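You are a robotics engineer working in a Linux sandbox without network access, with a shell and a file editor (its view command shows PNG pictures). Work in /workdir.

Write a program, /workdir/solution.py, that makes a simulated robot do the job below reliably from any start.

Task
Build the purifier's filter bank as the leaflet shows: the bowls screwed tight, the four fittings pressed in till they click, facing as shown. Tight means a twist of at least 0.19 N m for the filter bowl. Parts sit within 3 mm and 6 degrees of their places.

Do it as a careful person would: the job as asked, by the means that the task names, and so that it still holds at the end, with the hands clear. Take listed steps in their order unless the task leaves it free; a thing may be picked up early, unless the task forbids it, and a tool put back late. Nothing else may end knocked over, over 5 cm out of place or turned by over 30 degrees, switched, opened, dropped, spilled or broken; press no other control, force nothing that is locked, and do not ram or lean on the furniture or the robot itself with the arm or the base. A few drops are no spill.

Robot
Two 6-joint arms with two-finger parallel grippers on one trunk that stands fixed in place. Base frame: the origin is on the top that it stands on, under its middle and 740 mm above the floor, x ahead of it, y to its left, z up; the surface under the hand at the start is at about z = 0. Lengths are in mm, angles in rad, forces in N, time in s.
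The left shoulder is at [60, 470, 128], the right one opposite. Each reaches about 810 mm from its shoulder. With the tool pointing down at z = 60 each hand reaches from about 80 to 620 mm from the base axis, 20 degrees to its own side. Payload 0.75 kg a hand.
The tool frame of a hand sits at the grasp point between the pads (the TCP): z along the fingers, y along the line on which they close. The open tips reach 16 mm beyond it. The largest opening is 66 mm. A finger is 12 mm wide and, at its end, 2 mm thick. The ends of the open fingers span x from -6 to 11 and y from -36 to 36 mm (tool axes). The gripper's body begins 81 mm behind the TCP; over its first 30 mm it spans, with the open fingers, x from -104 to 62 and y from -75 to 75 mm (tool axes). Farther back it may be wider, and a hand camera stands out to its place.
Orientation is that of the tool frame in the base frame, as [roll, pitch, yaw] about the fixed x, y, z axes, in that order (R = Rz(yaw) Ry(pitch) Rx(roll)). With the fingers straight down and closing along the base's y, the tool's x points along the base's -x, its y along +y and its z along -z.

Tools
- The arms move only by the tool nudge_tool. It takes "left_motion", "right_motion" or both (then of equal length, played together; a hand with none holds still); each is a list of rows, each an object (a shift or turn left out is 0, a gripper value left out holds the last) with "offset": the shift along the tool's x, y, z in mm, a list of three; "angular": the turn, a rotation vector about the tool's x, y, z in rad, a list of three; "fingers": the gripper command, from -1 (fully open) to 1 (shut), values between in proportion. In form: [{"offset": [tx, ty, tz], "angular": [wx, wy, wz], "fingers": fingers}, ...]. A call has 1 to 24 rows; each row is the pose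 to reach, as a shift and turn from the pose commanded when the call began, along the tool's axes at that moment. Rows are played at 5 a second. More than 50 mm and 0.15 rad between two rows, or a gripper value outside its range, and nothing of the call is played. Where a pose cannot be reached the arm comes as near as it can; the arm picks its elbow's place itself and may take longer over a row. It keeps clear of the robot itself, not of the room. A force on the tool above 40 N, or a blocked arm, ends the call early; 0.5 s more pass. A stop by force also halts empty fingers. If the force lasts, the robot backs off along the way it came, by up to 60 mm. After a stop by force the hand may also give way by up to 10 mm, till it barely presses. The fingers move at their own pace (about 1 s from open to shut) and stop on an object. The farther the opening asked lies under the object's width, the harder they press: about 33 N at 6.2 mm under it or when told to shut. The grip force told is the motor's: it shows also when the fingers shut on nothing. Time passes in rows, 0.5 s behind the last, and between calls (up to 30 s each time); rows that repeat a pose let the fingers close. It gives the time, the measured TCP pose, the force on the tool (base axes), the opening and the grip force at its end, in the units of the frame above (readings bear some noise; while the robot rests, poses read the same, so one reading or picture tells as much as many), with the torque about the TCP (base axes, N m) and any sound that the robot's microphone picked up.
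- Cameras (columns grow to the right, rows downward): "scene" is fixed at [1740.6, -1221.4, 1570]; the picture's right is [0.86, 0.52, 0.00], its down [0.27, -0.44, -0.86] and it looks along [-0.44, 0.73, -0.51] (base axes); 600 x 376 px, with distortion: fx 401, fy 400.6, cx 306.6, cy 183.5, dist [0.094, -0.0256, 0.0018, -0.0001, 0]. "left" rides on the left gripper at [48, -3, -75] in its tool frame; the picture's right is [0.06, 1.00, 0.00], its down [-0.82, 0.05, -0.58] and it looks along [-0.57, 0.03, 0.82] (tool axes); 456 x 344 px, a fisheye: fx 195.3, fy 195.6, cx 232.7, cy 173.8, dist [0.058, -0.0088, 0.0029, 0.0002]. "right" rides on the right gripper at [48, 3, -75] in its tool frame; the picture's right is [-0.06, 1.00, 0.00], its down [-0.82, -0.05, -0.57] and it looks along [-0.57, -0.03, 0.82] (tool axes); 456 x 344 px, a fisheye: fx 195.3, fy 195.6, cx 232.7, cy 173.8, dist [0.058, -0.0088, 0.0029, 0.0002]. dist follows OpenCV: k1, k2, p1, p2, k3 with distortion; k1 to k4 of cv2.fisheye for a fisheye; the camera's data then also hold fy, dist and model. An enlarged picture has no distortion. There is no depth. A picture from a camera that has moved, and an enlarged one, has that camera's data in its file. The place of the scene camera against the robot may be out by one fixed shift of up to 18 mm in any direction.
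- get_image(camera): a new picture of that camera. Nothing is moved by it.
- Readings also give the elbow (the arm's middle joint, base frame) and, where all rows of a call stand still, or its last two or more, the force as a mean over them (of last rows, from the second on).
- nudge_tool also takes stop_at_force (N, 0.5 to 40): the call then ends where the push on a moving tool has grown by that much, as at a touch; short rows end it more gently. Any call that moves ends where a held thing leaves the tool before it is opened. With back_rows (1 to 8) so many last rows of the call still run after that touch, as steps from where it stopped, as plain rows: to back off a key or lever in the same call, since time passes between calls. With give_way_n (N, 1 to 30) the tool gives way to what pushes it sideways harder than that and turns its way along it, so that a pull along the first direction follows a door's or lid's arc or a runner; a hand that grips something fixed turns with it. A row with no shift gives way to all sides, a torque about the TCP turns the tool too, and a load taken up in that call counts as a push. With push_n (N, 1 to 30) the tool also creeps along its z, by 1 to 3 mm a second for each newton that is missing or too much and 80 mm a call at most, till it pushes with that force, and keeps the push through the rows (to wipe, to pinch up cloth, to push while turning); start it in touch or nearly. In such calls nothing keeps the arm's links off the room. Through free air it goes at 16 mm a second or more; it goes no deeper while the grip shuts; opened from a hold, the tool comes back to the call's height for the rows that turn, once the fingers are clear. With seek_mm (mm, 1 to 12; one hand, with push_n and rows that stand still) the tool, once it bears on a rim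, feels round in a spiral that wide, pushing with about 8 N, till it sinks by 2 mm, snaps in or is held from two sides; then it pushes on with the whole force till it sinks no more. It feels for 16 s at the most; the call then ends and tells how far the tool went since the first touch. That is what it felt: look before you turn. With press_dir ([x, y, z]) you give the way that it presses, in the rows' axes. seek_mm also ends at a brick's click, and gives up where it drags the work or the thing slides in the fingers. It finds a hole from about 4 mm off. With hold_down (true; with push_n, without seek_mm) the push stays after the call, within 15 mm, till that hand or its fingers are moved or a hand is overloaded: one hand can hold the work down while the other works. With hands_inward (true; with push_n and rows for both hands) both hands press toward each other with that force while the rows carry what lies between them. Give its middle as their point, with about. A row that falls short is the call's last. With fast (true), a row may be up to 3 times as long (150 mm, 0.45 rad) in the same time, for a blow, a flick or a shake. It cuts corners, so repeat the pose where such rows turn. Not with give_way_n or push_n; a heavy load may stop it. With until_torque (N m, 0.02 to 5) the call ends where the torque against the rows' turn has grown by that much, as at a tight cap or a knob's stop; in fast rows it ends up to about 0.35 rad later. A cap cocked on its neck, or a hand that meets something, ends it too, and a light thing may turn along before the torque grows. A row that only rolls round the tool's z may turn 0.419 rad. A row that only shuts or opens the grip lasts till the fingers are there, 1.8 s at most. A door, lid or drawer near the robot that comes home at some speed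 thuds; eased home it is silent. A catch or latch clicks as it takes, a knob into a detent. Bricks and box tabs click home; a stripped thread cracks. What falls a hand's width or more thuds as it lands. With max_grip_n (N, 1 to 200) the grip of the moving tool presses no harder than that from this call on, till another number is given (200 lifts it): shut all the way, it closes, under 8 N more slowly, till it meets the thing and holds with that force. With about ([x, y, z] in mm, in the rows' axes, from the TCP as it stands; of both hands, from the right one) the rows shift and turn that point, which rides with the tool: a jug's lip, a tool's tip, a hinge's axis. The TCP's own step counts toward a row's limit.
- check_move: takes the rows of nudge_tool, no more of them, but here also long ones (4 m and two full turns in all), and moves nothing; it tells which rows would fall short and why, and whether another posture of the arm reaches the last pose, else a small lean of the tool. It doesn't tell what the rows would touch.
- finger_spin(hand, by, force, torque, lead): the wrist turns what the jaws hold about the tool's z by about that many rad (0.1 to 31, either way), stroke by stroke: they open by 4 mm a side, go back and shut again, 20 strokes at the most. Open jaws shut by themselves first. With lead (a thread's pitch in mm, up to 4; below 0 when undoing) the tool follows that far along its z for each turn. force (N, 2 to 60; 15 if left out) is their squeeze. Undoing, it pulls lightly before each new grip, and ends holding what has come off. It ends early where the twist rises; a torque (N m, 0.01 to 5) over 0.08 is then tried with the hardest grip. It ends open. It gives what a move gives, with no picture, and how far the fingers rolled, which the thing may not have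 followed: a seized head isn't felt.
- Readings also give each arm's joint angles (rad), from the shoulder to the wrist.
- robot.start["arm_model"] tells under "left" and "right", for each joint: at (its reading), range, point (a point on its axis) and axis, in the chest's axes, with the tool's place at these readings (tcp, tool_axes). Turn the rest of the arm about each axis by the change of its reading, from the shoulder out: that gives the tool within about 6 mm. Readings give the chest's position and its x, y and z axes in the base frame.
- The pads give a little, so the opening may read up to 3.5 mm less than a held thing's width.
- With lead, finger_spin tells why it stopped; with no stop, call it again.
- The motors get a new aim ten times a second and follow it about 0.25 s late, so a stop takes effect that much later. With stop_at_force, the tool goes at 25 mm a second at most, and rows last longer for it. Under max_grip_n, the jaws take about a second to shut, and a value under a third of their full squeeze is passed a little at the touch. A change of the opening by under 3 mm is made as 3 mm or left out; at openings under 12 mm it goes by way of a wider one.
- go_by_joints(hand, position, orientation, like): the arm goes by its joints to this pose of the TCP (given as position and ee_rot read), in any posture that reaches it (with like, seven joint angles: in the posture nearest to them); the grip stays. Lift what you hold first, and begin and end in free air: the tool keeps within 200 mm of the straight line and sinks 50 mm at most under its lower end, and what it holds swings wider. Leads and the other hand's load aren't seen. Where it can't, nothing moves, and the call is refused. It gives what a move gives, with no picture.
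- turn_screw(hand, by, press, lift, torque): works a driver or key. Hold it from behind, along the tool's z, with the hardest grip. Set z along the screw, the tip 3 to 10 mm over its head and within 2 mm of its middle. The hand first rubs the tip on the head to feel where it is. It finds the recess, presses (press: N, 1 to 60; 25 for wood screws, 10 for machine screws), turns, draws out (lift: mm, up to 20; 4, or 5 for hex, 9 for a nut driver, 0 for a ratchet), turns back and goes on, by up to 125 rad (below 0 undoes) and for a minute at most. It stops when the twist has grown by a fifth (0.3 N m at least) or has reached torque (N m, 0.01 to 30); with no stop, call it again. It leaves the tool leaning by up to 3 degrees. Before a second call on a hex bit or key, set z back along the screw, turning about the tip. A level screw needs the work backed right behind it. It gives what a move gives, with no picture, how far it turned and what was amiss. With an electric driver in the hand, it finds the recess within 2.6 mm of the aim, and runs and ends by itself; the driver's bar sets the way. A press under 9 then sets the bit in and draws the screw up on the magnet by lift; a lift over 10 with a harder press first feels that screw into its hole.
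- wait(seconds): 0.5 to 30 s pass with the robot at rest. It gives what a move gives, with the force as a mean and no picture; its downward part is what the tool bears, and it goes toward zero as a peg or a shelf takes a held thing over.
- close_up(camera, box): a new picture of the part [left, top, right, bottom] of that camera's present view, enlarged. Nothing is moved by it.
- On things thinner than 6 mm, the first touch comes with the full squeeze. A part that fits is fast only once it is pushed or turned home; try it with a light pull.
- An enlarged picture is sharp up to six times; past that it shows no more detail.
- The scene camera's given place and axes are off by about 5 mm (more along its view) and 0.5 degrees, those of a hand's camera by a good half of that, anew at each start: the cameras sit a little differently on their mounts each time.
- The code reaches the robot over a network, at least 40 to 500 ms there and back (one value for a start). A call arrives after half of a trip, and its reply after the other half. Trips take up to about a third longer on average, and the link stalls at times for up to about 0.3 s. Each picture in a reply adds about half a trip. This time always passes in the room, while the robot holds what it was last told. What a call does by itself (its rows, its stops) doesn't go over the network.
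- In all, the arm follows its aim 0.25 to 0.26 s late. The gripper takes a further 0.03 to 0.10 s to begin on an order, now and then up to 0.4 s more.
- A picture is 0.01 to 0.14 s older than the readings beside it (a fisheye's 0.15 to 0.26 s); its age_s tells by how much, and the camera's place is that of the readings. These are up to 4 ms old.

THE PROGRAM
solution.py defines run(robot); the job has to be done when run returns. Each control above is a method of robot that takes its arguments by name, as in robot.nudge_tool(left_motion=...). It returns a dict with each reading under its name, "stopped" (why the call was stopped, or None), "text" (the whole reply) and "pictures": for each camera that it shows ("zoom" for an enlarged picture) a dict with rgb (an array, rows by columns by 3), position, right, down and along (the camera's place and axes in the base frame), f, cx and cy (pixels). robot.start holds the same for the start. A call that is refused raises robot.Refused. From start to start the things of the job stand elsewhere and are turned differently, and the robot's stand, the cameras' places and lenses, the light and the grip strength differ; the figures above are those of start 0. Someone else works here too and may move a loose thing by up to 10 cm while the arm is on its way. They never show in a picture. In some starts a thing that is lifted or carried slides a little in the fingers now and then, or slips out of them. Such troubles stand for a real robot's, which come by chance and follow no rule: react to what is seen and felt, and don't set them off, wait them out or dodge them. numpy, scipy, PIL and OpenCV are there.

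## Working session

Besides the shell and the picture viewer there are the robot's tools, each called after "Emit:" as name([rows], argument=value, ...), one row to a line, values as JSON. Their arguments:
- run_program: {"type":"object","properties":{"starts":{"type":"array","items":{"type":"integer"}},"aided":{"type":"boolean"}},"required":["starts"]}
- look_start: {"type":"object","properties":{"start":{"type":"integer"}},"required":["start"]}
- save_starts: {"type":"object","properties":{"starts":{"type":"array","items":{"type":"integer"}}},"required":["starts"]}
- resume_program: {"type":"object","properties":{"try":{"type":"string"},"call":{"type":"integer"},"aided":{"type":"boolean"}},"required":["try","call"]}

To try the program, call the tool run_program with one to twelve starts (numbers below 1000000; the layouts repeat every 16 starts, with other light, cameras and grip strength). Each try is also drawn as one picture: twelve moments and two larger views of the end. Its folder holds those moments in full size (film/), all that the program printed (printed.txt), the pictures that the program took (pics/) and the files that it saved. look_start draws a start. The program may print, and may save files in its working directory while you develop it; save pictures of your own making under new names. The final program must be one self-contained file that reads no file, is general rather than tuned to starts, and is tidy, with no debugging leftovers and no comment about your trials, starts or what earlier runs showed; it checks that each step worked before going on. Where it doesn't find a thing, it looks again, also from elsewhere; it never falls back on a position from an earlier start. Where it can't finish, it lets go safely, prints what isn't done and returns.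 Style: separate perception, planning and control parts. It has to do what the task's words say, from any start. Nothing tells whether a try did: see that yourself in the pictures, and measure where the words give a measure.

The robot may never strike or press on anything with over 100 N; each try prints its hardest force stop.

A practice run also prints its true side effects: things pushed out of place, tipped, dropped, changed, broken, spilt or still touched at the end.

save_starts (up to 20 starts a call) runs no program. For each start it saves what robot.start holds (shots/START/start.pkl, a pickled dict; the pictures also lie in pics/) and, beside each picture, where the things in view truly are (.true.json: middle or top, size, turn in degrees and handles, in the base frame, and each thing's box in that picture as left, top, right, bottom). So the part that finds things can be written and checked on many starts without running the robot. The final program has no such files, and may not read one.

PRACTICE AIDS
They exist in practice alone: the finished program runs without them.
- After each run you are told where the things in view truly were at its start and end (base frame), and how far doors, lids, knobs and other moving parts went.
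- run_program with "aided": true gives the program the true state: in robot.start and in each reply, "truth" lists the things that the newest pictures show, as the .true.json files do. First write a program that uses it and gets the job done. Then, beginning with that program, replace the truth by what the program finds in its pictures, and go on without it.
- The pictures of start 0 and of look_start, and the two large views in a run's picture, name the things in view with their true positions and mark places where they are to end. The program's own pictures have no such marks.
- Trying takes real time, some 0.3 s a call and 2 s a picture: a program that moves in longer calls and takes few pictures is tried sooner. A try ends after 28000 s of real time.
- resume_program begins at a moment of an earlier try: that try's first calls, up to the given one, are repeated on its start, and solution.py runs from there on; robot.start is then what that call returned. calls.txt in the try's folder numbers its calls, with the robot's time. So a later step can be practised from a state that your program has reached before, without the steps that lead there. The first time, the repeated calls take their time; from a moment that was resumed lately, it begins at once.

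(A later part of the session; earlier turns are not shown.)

```bash
cd /workdir && ls runs && ls runs/010_start0 && wc -l src/*.py dev/*.py
```

```text
002_start1
003_start0
004_start0
005_start0
006_start0
006_start2
007_start0
008_start0
009_start0
009_start7
010_start0
calls.txt
film
film.png
log.pkl
out.txt
pics
printed.txt
solution.py
    14 src/00_head.py
   132 src/10_geometry.py
   214 src/20_models.py
   204 src/30_vision.py
    76 src/40_calibration.py
   160 src/50_control.py
    56 dev/ba.py
    74 dev/base.py
    29 dev/c1.py
    70 dev/c2.py
    29 dev/e1.py
    60 dev/e2.py
    67 dev/e3.py
    22 dev/e4.py
   150 dev/e5.py
   810 dev/lib.py
    34 dev/recorder.py
    57 dev/sf.py
    14 dev/showv.py
    13 dev/t1.py
    33 dev/t10.py
    23 dev/t11.py
    23 dev/t12.py
    19 dev/t13.py
    41 dev/t14.py
    12 dev/t15.py
    26 dev/t16.py
    19 dev/t17.py
    17 dev/t2.py
    46 dev/t3.py
    22 dev/t4.py
    14 dev/t5.py
    42 dev/t6.py
    24 dev/t7.py
    19 dev/t8.py
    23 dev/t9.py
    49 dev/vis0.py
  2737 total
```

```bash
cd /workdir && cat runs/010_start0/out.txt | cut -c1-220 | head -200
```

```text
[4] search
[4] left 0 q [-1.03  0.46  0.89  0.23  1.49 -0.85] 301 0.71 seen [395.76 -40.24   1.98] head [423.63 -29.5    0.  ] -0.48 [0.37]
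[6] search
[6] left 1 q [-1.21  0.44  1.13  0.4   1.29 -1.04] 329 0.81 seen [423.38 -30.25  -0.29] head [426.79 -24.81   0.  ] 1.72 [0.34 0.9 ]
[8] left 2 q [-0.93  0.01  1.89 -0.08  0.49 -0.56] 356 0.8 seen [427.53 -22.45   0.23] head [428.56 -24.06   0.  ] 2.42 [0.82 0.86 0.56]
[10] left 3 q [-0.88  0.62  0.9  -0.18  1.34  0.7 ] 369 0.85 seen [431.06 -22.12   0.42] head [430.23 -24.37   0.  ] 2.32 [1.07 1.19 0.91 0.47]
[12] left 4 q [-0.91  0.64  0.85 -0.11  1.37 -0.74] 299 0.74 seen [429.98 -24.61  -0.05] head [430.4  -24.83   0.  ] 2.24 [1.03 1.33 0.89 0.48 0.77]
[14] left 5 q [-1.04  0.68  0.8   0.13  1.41 -0.08] 326 0.82 seen [430.25 -25.1    0.69] head [430.17 -25.14   0.  ] 2.23 [1.25 1.03 0.88 0.89 0.93 1.48]
[17] search
[17] right 0 q [ 1.01  0.43  0.9  -0.17  1.57  0.81] 299 0.65 seen [418.17 -51.7  -10.44] head [418.78 -33.49   0.  ] 0.91 [1.25 1.03 0.86 0.89 0.91 1.47 0.1 ]
[19] search
[19] right 1 q [ 1.18  0.26  1.43 -0.5   1.22  1.15] 331 0.72 seen [422.04 -35.73   0.48] head [423.32 -30.21   0.  ] 1.43 [1.26 1.04 0.86 0.89 0.91 1.47 0.95 0.49]
[21] right 2 q [ 0.86 -0.13  2.05  0.01  0.5   0.62] 349 0.64 seen [424.47 -30.86   2.7 ] head [421.49 -31.61   0.  ] 1.24 [1.23 1.02 0.9  0.9  0.92 1.47 1.2  1.   0.64]
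[23] right 3 q [ 0.8   0.44  1.22  0.13  1.26 -0.67] 383 0.79 seen [419.43 -29.98   0.6 ] head [419.48 -33.04   0.  ] 1.01 [1.23 1.02 0.89 0.9  0.92 1.47 1.54 1.82 0.61 1.02]
[25] right 4 q [0.85 0.64 0.84 0.03 1.59 0.8 ] 318 0.68 seen [420.14 -33.24  -0.09] head [419.52 -33.15   0.  ] 1.07 [1.17 1.   1.01 0.92 0.95 1.45 1.79 1.85 0.62 0.96 1.22]
[27] right 5 q [ 0.98  0.48  1.15 -0.19  1.33  0.16] 315 0.77 seen [420.07 -33.47  -0.34] head [419.57 -33.09   0.  ] 1.07 [1.18 1.   0.99 0.92 0.94 1.45 1.86 1.82 0.45 1.11 1.31 1.16]
[28] left [-1.29  0.49 -0.33  4.54  0.26 -2.66  0.02  0.03] [-0.42 -0.03  4.91] [ 0.1  -0.27 -0.07]
[28] right [ 1.13 -0.22 -0.13 -0.74 -2.16 -0.89  0.01  0.01] [ 4.27 -1.18 -3.36] [-0.29  0.03 -0.  ]
[30] core tube seen [366.57 190.15   5.16] 0.0 125 0.83
[33] at grasp [-0.16 -0.65  0.33]
[34] gripped 16.4 33.7 [-0.46 -0.64 -1.56]
[38] in hand [ 0.02  0.56  0.58 -0.24  0.37  0.23] 76 0.64 head [-0.07  0.05  0.27 -0.04  0.06  0.06] 240 0.9
[39] hover foot [ 0.57 -0.36 53.76] tilt [-0.09 -0.01] F [4.9, -7.8, 1.1] op 16.4
[40] hover foot [-0.38  0.73 51.63] tilt [ 0.07 -0.06] F [6.0, -7.6, 1.5] op 16.4
[41] hover foot [-0.68  0.44 50.68] tilt [ 0.05 -0.12] F [-1.9, 2.3, 0.5] op 16.4
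[42] try foot [ 1.34 -1.38 41.98] tilt [-0.15  0.31] F [0.3, -0.4, 1.8] op 16.4
[43] down foot [ 1.23 -1.06 26.28] tilt [-0.08  0.22] F [0.4, -1.7, 2.4] op 16.4
[43] before foot [ 1.23 -1.06 26.28] tilt [-0.08  0.22] F [0.4, -1.7, 2.4] op 16.4
[44] press 4 foot [ 0.61 -0.47 25.57] tilt [0.09 0.06] F [-3.8, 3.6, 5.2] op 16.4
[44] before foot [ 0.61 -0.47 25.57] tilt [0.09 0.06] F [-3.8, 3.6, 5.2] op 16.4
[45] press 8 foot [ 0.44 -0.21 25.47] tilt [ 0.15 -0.04] F [2.5, -4.7, 17.8] op 16.4
[45] before foot [ 0.44 -0.21 25.47] tilt [ 0.15 -0.04] F [2.5, -4.7, 17.8] op 16.4
[46] press 14 foot [-0.04  0.82 25.23] tilt [ 0.03 -0.25] F [2.4, -4.6, 20.3] op 16.4
[52] TRUTH [('core tube', [401.0, -37.0, 73.0], 79.0, 0, [25.0, 121.0])]
[54] rubber seal seen [446.03 192.93   3.56] 0.0 225 0.93
[59] at grasp [0.43 0.57 1.4 ]
[60] gripped 15.7 33.2 [-0.54 -2.62  1.2 ]
[64] in hand [-0.63 -0.04 -0.76 -0.08  1.25  0.11] 53 0.3 head [-0.03  0.36  0.55 -0.08  0.06  0.01] 238 0.83
[64] tube top [  0.97  -1.26 120.23] 65 0.55
[65] hover foot [ -0.92  -0.92 126.9 ] tilt [-0.07  0.03] F [5.1, -7.0, 1.1] op 15.7
[66] hover foot [ -1.33  -0.54 122.69] tilt [0.04 0.05] F [3.6, -5.5, 1.1] op 15.7
[67] hover foot [ -0.68   0.6  123.88] tilt [ 0.11 -0.06] F [-4.2, 5.5, -2.4] op 15.7
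[68] try foot [  1.5   -2.85 122.71] tilt [-0.56  1.01] F [1.7, -2.9, 13.2] op 15.7
[69] hover foot [ -0.18  -0.07 128.69] tilt [ 0.1  -0.05] F [-4.1, 7.7, -3.2] op 15.7
[70] hover foot [  1.03  -1.14 127.53] tilt [-0.35  0.18] F [2.6, -3.0, 2.0] op 15.7
[71] hover foot [  0.14  -1.24 123.24] tilt [-0.32  0.14] F [3.5, -5.1, 1.1] op 15.7
[72] try foot [  1.08  -3.01 122.45] tilt [-0.78  1.35] F [3.1, -4.2, 14.2] op 15.7
[73] hover foot [ -1.46   1.36 125.45] tilt [ 0.38 -0.29] F [-5.1, 7.6, -2.3] op 15.7
[74] hover foot [ -0.8    0.18 124.76] tilt [0.16 0.05] F [0.8, -2.0, 1.4] op 15.7
[75] hover foot [  0.36  -0.13 124.24] tilt [-0.21  0.15] F [1.7, -2.2, 2.7] op 15.7
[76] try foot [  1.95  -2.72 122.35] tilt [-0.66  0.88] F [2.8, -4.1, 13.6] op 15.7
[77] hover foot [  0.1   -0.24 130.72] tilt [-0.21  0.06] F [-4.4, 5.6, -2.4] op 15.7
[78] hover foot [  0.22  -1.59 122.84] tilt [0.11 0.14] F [0.4, -2.1, 2.3] op 15.7
[79] hover foot [  0.49  -0.63 122.19] tilt [-0.   -0.07] F [5.8, -5.9, 0.7] op 15.7
[80] try foot [  0.07  -0.51 122.24] tilt [-0.49  0.71] F [4.9, -6.2, 5.8] op 15.7
[81] down foot [  2.3   -3.76 122.03] tilt [-1.58  2.6 ] F [-1.4, 2.3, 18.1] op 15.7
[82] down foot [  4.51  -7.52 121.84] tilt [-3.12  4.74] F [-3.3, 3.8, 30.2] op 15.7
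[83] down foot [  5.12  -8.41 122.09] tilt [-3.53  5.49] F [-5.2, 7.9, 33.6] op 15.7
[89] TRUTH [('rubber seal', [448.0, -100.0, 30.0], 92.0, 0, [25.0, 34.0])]
[92] carbon cartridge seen [ 476.69 -409.32   -2.29] 0.0 137 0.31
[97] at grasp [-0.87  0.16 -1.  ]
[98] gripped 37.1 32.4 [-0.96 -0.27 -0.71]
[102] in hand [-4.81  0.32  1.32 -0.09 -4.92  0.16] 84 0.45 head [-0.97  0.49 -0.33 -0.01  0.02 -0.08] 178 0.78
[102] tube top [  0.34   0.71 119.94] 53 0.81
[103] hover foot [  0.91  -2.09 124.54] tilt [-0.14  0.08] F [-3.1, -4.5, -2.4] op 37.1
[104] hover foot [ -0.33  -1.8  122.48] tilt [0.16 0.35] F [-4.7, -5.4, -2.1] op 37.1
[105] hover foot [  0.75   1.21 123.85] tilt [-0.01 -0.18] F [1.3, 1.7, 1.1] op 37.1
[106] try foot [  1.72  -0.04 115.56] tilt [-0.22 -0.  ] F [5.0, 5.9, 1.4] op 37.1
[107] down foot [ 0.88 -0.1  94.64] tilt [-0.14  0.09] F [4.7, 6.0, 1.3] op 37.1
[108] down foot [ 0.39  0.6  75.85] tilt [-0.13 -0.15] F [1.1, 0.7, 0.6] op 37.1
[109] down foot [ 0.89 -0.12 53.94] tilt [-0.09 -0.11] F [0.9, 1.6, 0.8] op 37.1
[110] down foot [ 0.92 -0.67 35.32] tilt [-0.09  0.04] F [0.8, 2.0, 1.1] op 37.1
[111] down foot [ 0.93 -1.06 33.62] tilt [-0.09  0.04] F [0.2, 1.3, 0.3] op 37.1
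[111] before foot [ 0.93 -1.06 33.62] tilt [-0.09  0.04] F [0.2, 1.3, 0.3] op 37.1
[112] press 4 foot [-0.67 -2.99 25.51] tilt [0.46 0.7 ] F [-0.5, -0.7, -0.5] op 36.8
[112] before foot [-0.67 -2.99 25.51] tilt [0.46 0.7 ] F [-0.5, -0.7, -0.5] op 36.8
[113] press 8 foot [-1.75 -4.62 18.06] tilt [0.72 0.93] F [0.2, 0.2, 17.6] op 36.8
[119] TRUTH [('carbon cartridge', [401.0, -37.0, 65.0], 132.0, 0, [25.0, 104.0])]
[121] end cap seen [ 551.32 -249.85    5.01] 0.0 248 0.18
[126] at grasp [1.24 0.25 1.53]
[127] gripped 32.9 32.9 [1.21 1.44 1.56]
[131] in hand [-1.35  0.39 -2.68 -0.17 -6.64  0.17] 92 0.58 head [ 0.48 -0.01 -0.15  0.03  0.04 -0.04] 208 0.79
[131] tube top [  0.54   0.6  120.84] 9 0.56
[132] hover foot [ -1.31   0.66 128.92] tilt [ 0.15 -0.16] F [-5.3, -5.8, -1.3] op 32.9
[133] hover foot [  0.4    1.05 125.28] tilt [-0.27 -0.4 ] F [-0.1, 0.9, 2.3] op 32.9
[134] hover foot [ -0.02   0.54 123.13] tilt [-0.11 -0.01] F [-2.3, -2.5, 2.1] op 32.9
[135] try foot [  2.32   1.63 120.24] tilt [-0.7  -0.56] F [1.7, 3.0, 8.3] op 32.5
[136] hover foot [  0.55   0.7  131.84] tilt [-0.1  -0.02] F [-1.1, -1.1, -2.1] op 32.5
[137] hover foot [  0.12   1.08 126.84] tilt [ 0.07 -0.24] F [1.1, 0.4, 0.9] op 32.5
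[138] hover foot [  0.92   0.05 122.55] tilt [-0.27  0.04] F [2.4, 3.4, 1.6] op 32.5
[139] try foot [  1.93   2.11 116.26] tilt [-0.73 -0.77] F [1.6, 2.1, 9.3] op 32.2
[140] down foot [  2.02   2.02 116.26] tilt [-0.65 -0.83] F [1.4, 1.9, 9.1] op 32.2
[140] before foot [  2.02   2.02 116.26] tilt [-0.65 -0.83] F [1.4, 1.9, 9.1] op 32.2
[141] press 4 foot [  1.4    0.66 115.52] tilt [-0.54 -0.62] F [2.9, 3.2, 10.8] op 31.8
[141] before foot [  1.4    0.66 115.52] tilt [-0.54 -0.62] F [2.9, 3.2, 10.8] op 31.8
[142] press 8 foot [  1.29  -0.08 115.6 ] tilt [-0.47 -0.46] F [4.7, 5.6, 17.7] op 31.8
[142] before foot [  1.29  -0.08 115.6 ] tilt [-0.47 -0.46] F [4.7, 5.6, 17.7] op 31.8
[143] press 14 foot [  0.97  -1.36 115.27] tilt [-0.37 -0.17] F [4.9, 6.2, 25.6] op 31.8
[149] TRUTH [('end cap', [436.0, 14.0, 39.0], 169.0, 149, [22.0, 57.0])]
[151] filter bowl seen [ 391.28 -249.57   -0.02] 0.0 168 0.38
[155] at grasp [0.33 0.45 0.25]
[156] gripped 52.8 32.7 [ 0.54  0.38 -1.77]
[160] in hand [-2.21 -0.13 -1.06 -0.07 -1.09  0.01] 133 0.5 head [-0.67  0.31 -0.16 -0.01 -0.    0.03] 122 0.75
[161] hover foot [  0.41  -1.   132.67] tilt [-0.08  0.06] F [0.9, 1.2, 1.2] op 52.8
[162] hover foot [  0.2   -0.18 130.67] tilt [-0.08  0.06] F [1.0, 0.1, 1.4] op 52.8
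[163] hover foot [ -1.    -0.81 128.24] tilt [0.23 0.09] F [3.2, 3.8, 1.1] op 52.8
[164] try foot [ -0.37  -0.12 120.36] tilt [0.16 0.  ] F [3.1, 3.0, 0.6] op 52.8
[165] down foot [  0.3    0.4  103.99] tilt [-0.07 -0.18] F [1.9, 2.6, 0.9] op 52.8
[166] down foot [-0.52  1.05 81.68] tilt [-0.06  0.03] F [1.1, 0.2, 1.2] op 52.8
[167] down foot [-0.4   0.94 62.89] tilt [-0.13 -0.05] F [-0.7, 0.5, 1.4] op 52.8
[168] down foot [-0.5   0.52 52.48] tilt [-0.13 -0.06] F [0.4, 1.0, 1.8] op 52.8
[169] in hand [ 0.22  0.72  0.1  -0.53  0.51  0.58] 156 0.49 head [ 0.88 -0.57 -0.03  0.    0.01  0.04] 157 0.68
[169] MARK bowl above the collar [419.2  -32.45  -0.19] 0.01907946332920338 hold [45.45511072904438, 0.6193504746577219, 84.60471826874058] [[-0.7290741914210829, -0.5002733825312753, -0.4670946008405694], [-0.5594265828
[170] in foot [ 1.23  0.9  48.51] tilt [-0.22 -0.04] yaw 17 F [2.5, 3.2, -0.1] [-0.05, 0.13, 0.01] op 52.8
[171] in foot [-1.37 -0.65 42.35] tilt [0.16 0.01] yaw 17 F [0.2, 1.1, 0.8] [-0.11, 0.05, 0.04] op 52.8
[172] in foot [-1.35  0.2  42.36] tilt [ 0.03 -0.02] yaw 17 F [-2.1, -1.8, -1.0] [-0.09, 0.07, 0.04] op 52.8
[173] in foot [-0.39  1.23 40.21] tilt [-0.14 -0.33] yaw 17 F [0.2, 1.5, 1.6] [-0.11, 0.14, -0.01] op 52.8
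[174] in foot [ 0.79  1.45 35.72] tilt [-0.25 -0.38] yaw 17 F [0.5, -0.1, 5.3] [-0.17, 0.15, 0.02] op 52.8
[175] in foot [ 1.32  1.36 30.03] tilt [-0.04 -0.73] yaw 16 F [2.7, 0.4, 4.5] [0.11, 0.48, 0.05] op 52.8
[175] start foot [ 1.32  1.36 30.03] tilt [-0.04 -0.73] yaw 16 F [2.7, 0.4, 4.5] [0.11, 0.48, 0.05] op 52.8
[176] turn foot [ 2.13  1.42 29.84] tilt [-0.42 -0.9 ] yaw 6 F [-1.9, -5.8, 2.2] [0.14, 0.23, 0.05] op 52.8
[177] turn foot [ 2.04  1.36 29.85] tilt [-0.42 -0.71] yaw -3 F [-3.5, -7.2, 1.4] [0.24, -0.04, 0.06] op 52.8
[178] turn foot [ 2.02  0.89 29.69] tilt [-0.47 -0.63] yaw -14 F [-3.8, -8.5, 2.0] [0.14, 0.08, 0.1] op 52.8
[179] turn foot [ 2.09  0.91 29.58] tilt [-0.48 -0.54] yaw -24 F [-4.2, -9.8, 1.5] [0.17, 0.07, 0.14] op 52.8
[182] TRUTH [('filter bowl', [400.0, -37.0, 88.0], 66.0, 0, [32.0, 144.0])]
[184] start foot [ 0.62 -0.24 29.77] tilt [-0.14  0.17] yaw 57 F [-4.3, -4.1, 0.4] [-0.01, -0.13, -0.08] op 52.8
[185] turn foot [ 0.94  0.87 29.49] tilt [-0.27 -0.55] yaw 37 F [4.1, 3.8, 2.7] [-0.25, 0.14, 0.09] op 52.8
[186] turn foot [ 1.13  0.87 28.97] tilt [-0.54 -0.59] yaw 17 F [2.7, 1.9, 2.6] [-0.17, 0.19, 0.07] op 52.8
[187] turn foot [ 1.17  0.63 29.15] tilt [-0.62 -0.38] yaw -3 F [-3.4, -5.2, 2.0] [-0.08, -0.25, 0.09] op 52.8
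[188] turn foot [ 0.37  0.32 29.04] tilt [-0.27 -0.13] yaw -23 F [-3.9, -8.4, 2.1] [-0.1, -0.16, 0.13] op 52.8
[191] TRUTH [('filter bowl', [401.0, -36.0, 88.0], -14.0, 0, [32.0, 144.0])]
[194] start foot [ 0.76 -0.74 29.34] tilt [-0.15 -0.09] yaw 57 F [-4.1, -5.1, 2.2] [-0.15, 0.03, -0.02] op 51.4
[195] turn foot [ 0.8   0.08 28.76] tilt [-0.23 -0.43] yaw 37 F [2.9, 3.5, 3.3] [-0.31, 0.19, 0.08] op 51.4
[196] turn foot [ 0.15  0.3  28.62] tilt [-0.34 -0.45] yaw 17 F [2.5, 2.7, -4.7] [-0.01, -0.3, 0.05] op 51.4
[197] turn foot [ 0.71  0.73 28.61] tilt [-0.46 -0.19] yaw -3 F [-5.9, -6.8, 2.5] [-0.02, -0.31, 0.04] op 51.4
[198] turn foot [ 0.13  1.24 28.36] tilt [-0.18 -0.09] yaw -23 F [-3.4, -5.0, 3.3] [-0.28, -0.17, 0.1] op 51.4
[201] TRUTH [('filter bowl', [402.0, -35.0, 87.0], -94.0, 0, [31.0, 143.0])]
[203] start foot [ 0.82 -0.84 28.51] tilt [ 0.06 -0.04] yaw 57 F [-4.5, -4.8, 2.9] [-0.11, -0.15, -0.07] op 52.8
[204] turn foot [ 1.21  0.74 27.87] tilt [-0.19 -0.33] yaw 37 F [3.7, 2.6, 2.1] [-0.16, 0.28, 0.07] op 52.8
[205] turn foot [ 1.03  1.7  27.47] tilt [-0.59 -0.62] yaw 17 F [4.5, 4.6, 1.2] [-0.18, -0.1, 0.04] op 52.8
[206] turn foot [-0.4   1.92 27.51] tilt [-0.13 -0.33] yaw -3 F [-4.8, -6.7, 3.8] [-0.22, -0.02, 0.09] op 52.8
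[207] turn foot [-0.64  2.84 27.41] tilt [-0.35 -0.43] yaw -22 F [-2.4, -3.0, 1.5] [-0.29, -0.16, 0.11] op 52.8
[210] TRUTH [('filter bowl', [402.0, -34.0, 86.0], -175.0, 0, [30.0, 142.0])]
[212] start foot [ 1.23 -0.42 26.58] tilt [-0.25 -0.04] yaw 57 F [-4.7, -4.5, 1.2] [-0.04, -0.17, -0.1] op 53.2
[213] turn foot [ 1.31  1.54 26.23] tilt [-0.21 -0.47] yaw 38 F [3.0, 3.3, 1.8] [-0.23, 0.04, 0.08] op 52.8
[214] turn foot [ 0.2   1.97 25.69] tilt [-0.16 -0.45] yaw 18 F [1.6, 3.3, -3.3] [-0.11, -0.3, 0.06] op 52.8
[215] turn foot [-0.5   2.1  25.69] tilt [-0.21 -0.28] yaw -3 F [-5.4, -5.9, 3.0] [-0.1, -0.15, 0.0] op 52.8
[216] turn foot [-1.    3.38 25.47] tilt [-0.06 -0.39] yaw -23 F [-3.3, -3.6, 2.4] [-0.15, 0.04, 0.06] op 52.8
[219] TRUTH [('filter bowl', [402.0, -33.0, 86.0], 106.0, 0, [30.0, 142.0])]
[222] start foot [ 0.53 -0.11 26.32] tilt [0.06 0.02] yaw 57 F [1.7, 2.1, 2.8] [-0.13, 0.09, 0.07] op 51.4
[223] turn foot [ 0.38  1.51 25.95] tilt [-0.15 -0.63] yaw 37 F [3.0, 3.7, 2.9] [0.0, 0.05, 0.08] op 51.4
[224] turn foot [-0.34  2.04 25.73] tilt [-0.29 -0.64] yaw 17 F [1.9, 4.4, 2.3] [-0.36, 0.1, 0.06] op 51.4
[225] turn foot [-1.45  2.38 25.49] tilt [-0.18 -0.32] yaw -3 F [-6.3, -6.1, 3.4] [0.12, -0.31, 0.06] op 51.4
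[226] turn foot [-2.12  3.26 25.45] tilt [-0.12 -0.31] yaw -23 F [-5.7, -5.1, 3.1] [0.0, -0.25, 0.11] op 51.4
[229] TRUTH [('filter bowl', [401.0, -33.0, 85.0], 26.0, 0, [29.0, 141.0])]
[232] start foot [ 0.52 -0.83 25.07] tilt [0.31 0.08] yaw 57 F [-4.7, -5.8, 0.8] [-0.05, -0.12, -0.07] op 52.8
[233] turn foot [-0.17  0.6  24.54] tilt [ 0.05 -0.43] yaw 37 F [2.7, 1.5, 1.7] [0.07, 0.17, 0.09] op 52.8
[234] turn foot [-0.81  1.63 24.41] tilt [-0.21 -0.42] yaw 17 F [1.2, 3.3, -1.4] [-0.04, 0.16, 0.04] op 52.8
[235] turn foot [-1.46  2.85 24.32] tilt [-0.39 -0.52] yaw -3 F [-6.3, -6.6, 3.1] [-0.06, -0.01, 0.09] op 52.8
[236] turn foot [-2.08  4.2  24.17] tilt [-0.42 -0.48] yaw -23 F [-1.8, -1.1, 0.3] [-0.09, -0.09, 0.11] op 52.8
[239] TRUTH [('filter bowl', [402.0, -32.0, 84.0], -55.0, 0, [28.0, 140.0])]
[250] TRUTH [('filter head', [419.0, -33.0, 24.0], 89.0, 0, [0.0, 47.0]), ('rubber seal', [447.0, -96.0, 30.0], 91.0, 0, [25.0, 34.0]), ('filter bowl', [401.0, -32.0, 84.0], -55.0, 0, [28.0, 140.0])]
[253] outlet elbow seen [532.09 245.36   4.34] 92.6 177 0.64
[256] at grasp [ 0.33  0.42 -0.41]
[257] gripped 14.7 33.0 [ 0.02  0.02 -0.91]
[261] in hand [-1.47  0.32  2.67 -0.22 -1.87  0.31] 99 0.71 head [ 1.31  0.36 -0.18  0.01  0.02  1.38] 57 0.35
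[262] hover foot [ 0.87 -1.72 44.58] tilt [-0.38  0.22] F [3.2, -3.4, 0.3] op 14.7
[263] hover foot [-0.28 -0.07 42.49] tilt [-0.06 -0.13] F [0.3, -1.2, 1.1] op 14.7
[264] hover foot [-0.63  0.55 40.11] tilt [ 0.02 -0.39] F [0.3, 0.3, 0.2] op 14.7
[265] try foot [ 0.26 -1.48 38.11] tilt [-0.33  0.56] F [1.7, -0.1, 14.6] op 14.7
[266] hover foot [-0.53  0.36 46.02] tilt [ 0.23 -0.11] F [-3.6, 1.8, -1.2] op 14.7
[267] hover foot [ 0.71 -0.41 43.63] tilt [-0.13  0.12] F [2.3, -0.4, 1.7] op 14.7
[268] hover foot [ 1.28 -0.62 42.75] tilt [-0.26  0.2 ] F [3.3, -2.2, 0.7] op 14.7
[269] try foot [ 0.54 -1.23 37.99] tilt [-0.33  0.73] F [1.6, -0.4, 16.8] op 14.7
[270] hover foot [-0.75  0.96 44.02] tilt [0.22 0.02] F [-3.5, 2.9, -2.4] op 14.7
[271] hover foot [ 0.24 -0.19 43.02] tilt [-0.03  0.13] F [-5.7, 4.1, -0.8] op 14.7
[272] hover foot [-0.37  0.72 40.66] tilt [ 0.03 -0.1 ] F [1.4, -1.4, 2.0] op 14.7
[273] try foot [ 1.15 -1.62 38.01] tilt [-0.34  0.56] F [1.4, 0.2, 14.5] op 14.7
[274] hover foot [-1.58  1.2  44.11] tilt [ 0.25 -0.49] F [-1.2, 0.8, -2.4] op 14.7
[275] hover foot [-0.75 -1.43 43.6 ] tilt [0.04 0.12] F [0.2, -0.1, 0.8] op 14.7
[276] hover foot [ 0.56 -0.38 42.89] tilt [0.04 0.24] F [2.0, -2.4, 1.1] op 14.7
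[277] try foot [ 2.11 -1.19 38.05] tilt [-0.5   0.45] F [1.5, 0.7, 15.1] op 14.7
[278] down foot [ 2.28 -1.35 38.06] tilt [-0.61  0.51] F [-0.1, 1.2, 14.8] op 14.7
[278] before foot [ 2.28 -1.35 38.06] tilt [-0.61  0.51] F [-0.1, 1.2, 14.8] op 14.7
[279] press 4 foot [ 2.28 -1.36 38.07] tilt [-0.62  0.52] F [0.7, -1.4, 9.7] op 14.7
[279] before foot [ 2.28 -1.36 38.07] tilt [-0.62  0.52] F [0.7, -1.4, 9.7] op 14.7
[280] press 8 foot [ 1.83 -0.7  37.88] tilt [-0.47  0.34] F [2.4, -1.8, 14.2] op 14.7
[280] before foot [ 1.83 -0.7  37.88] tilt [-0.47  0.34] F [2.4, -1.8, 14.2] op 14.7
[281] press 12 foot [ 1.6  -0.53 37.78] tilt [-0.41  0.28] F [0.5, -2.1, 16.1] op 14.7
[281] before foot [ 1.6  -0.53 37.78] tilt [-0.41  0.28] F [0.5, -2.1, 16.1] op 14.7
[282] press 16 foot [ 1.42 -0.23 37.6 ] tilt [-0.41  0.16] F [7.4, -5.0, 29.5] op 14.7
[282] before foot [ 1.42 -0.23 37.6 ] tilt [-0.41  0.16] F [7.4, -5.0, 29.5] op 14.7
[283] press 22 foot [ 1.32  6.64 32.94] tilt [-0.28 -1.16] F [3.2, 0.9, 27.8] op 14.7
[283] before foot [ 1.32  6.64 32.94] tilt [-0.28 -1.16] F [3.2, 0.9, 27.8] op 14.7
[284] press 28 foot [-5.49 20.87  0.  ] tilt [ 2.29 -4.36] F [5.6, -0.8, 27.0] op 11.9
[289] TRUTH [('filter head', [419.0, -34.0, 24.0], 89.0, 0, [0.0, 47.0]), ('core tube', [401.0, -34.0, 73.0], 71.0, 0, [25.0, 121.0]), ('rubber seal', [446.0, -98.0, 30.0], 90.0, 0, [25.0, 34.0]), ('carbon cartridge', [4
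[291] flush stopper seen [532.38 193.45   3.55] 92.1 99 0.82
[294] at grasp [ 0.43 -0.16 -0.05]
[295] gripped 16.4 32.9 [ 0.43 -0.73 -0.29]
[299] in hand [-2.16  0.35  1.34  0.02 -5.23 -0.16] 69 0.33 head [-0.4  -0.48  0.52  0.03  0.03 -0.42] 260 0.12
```

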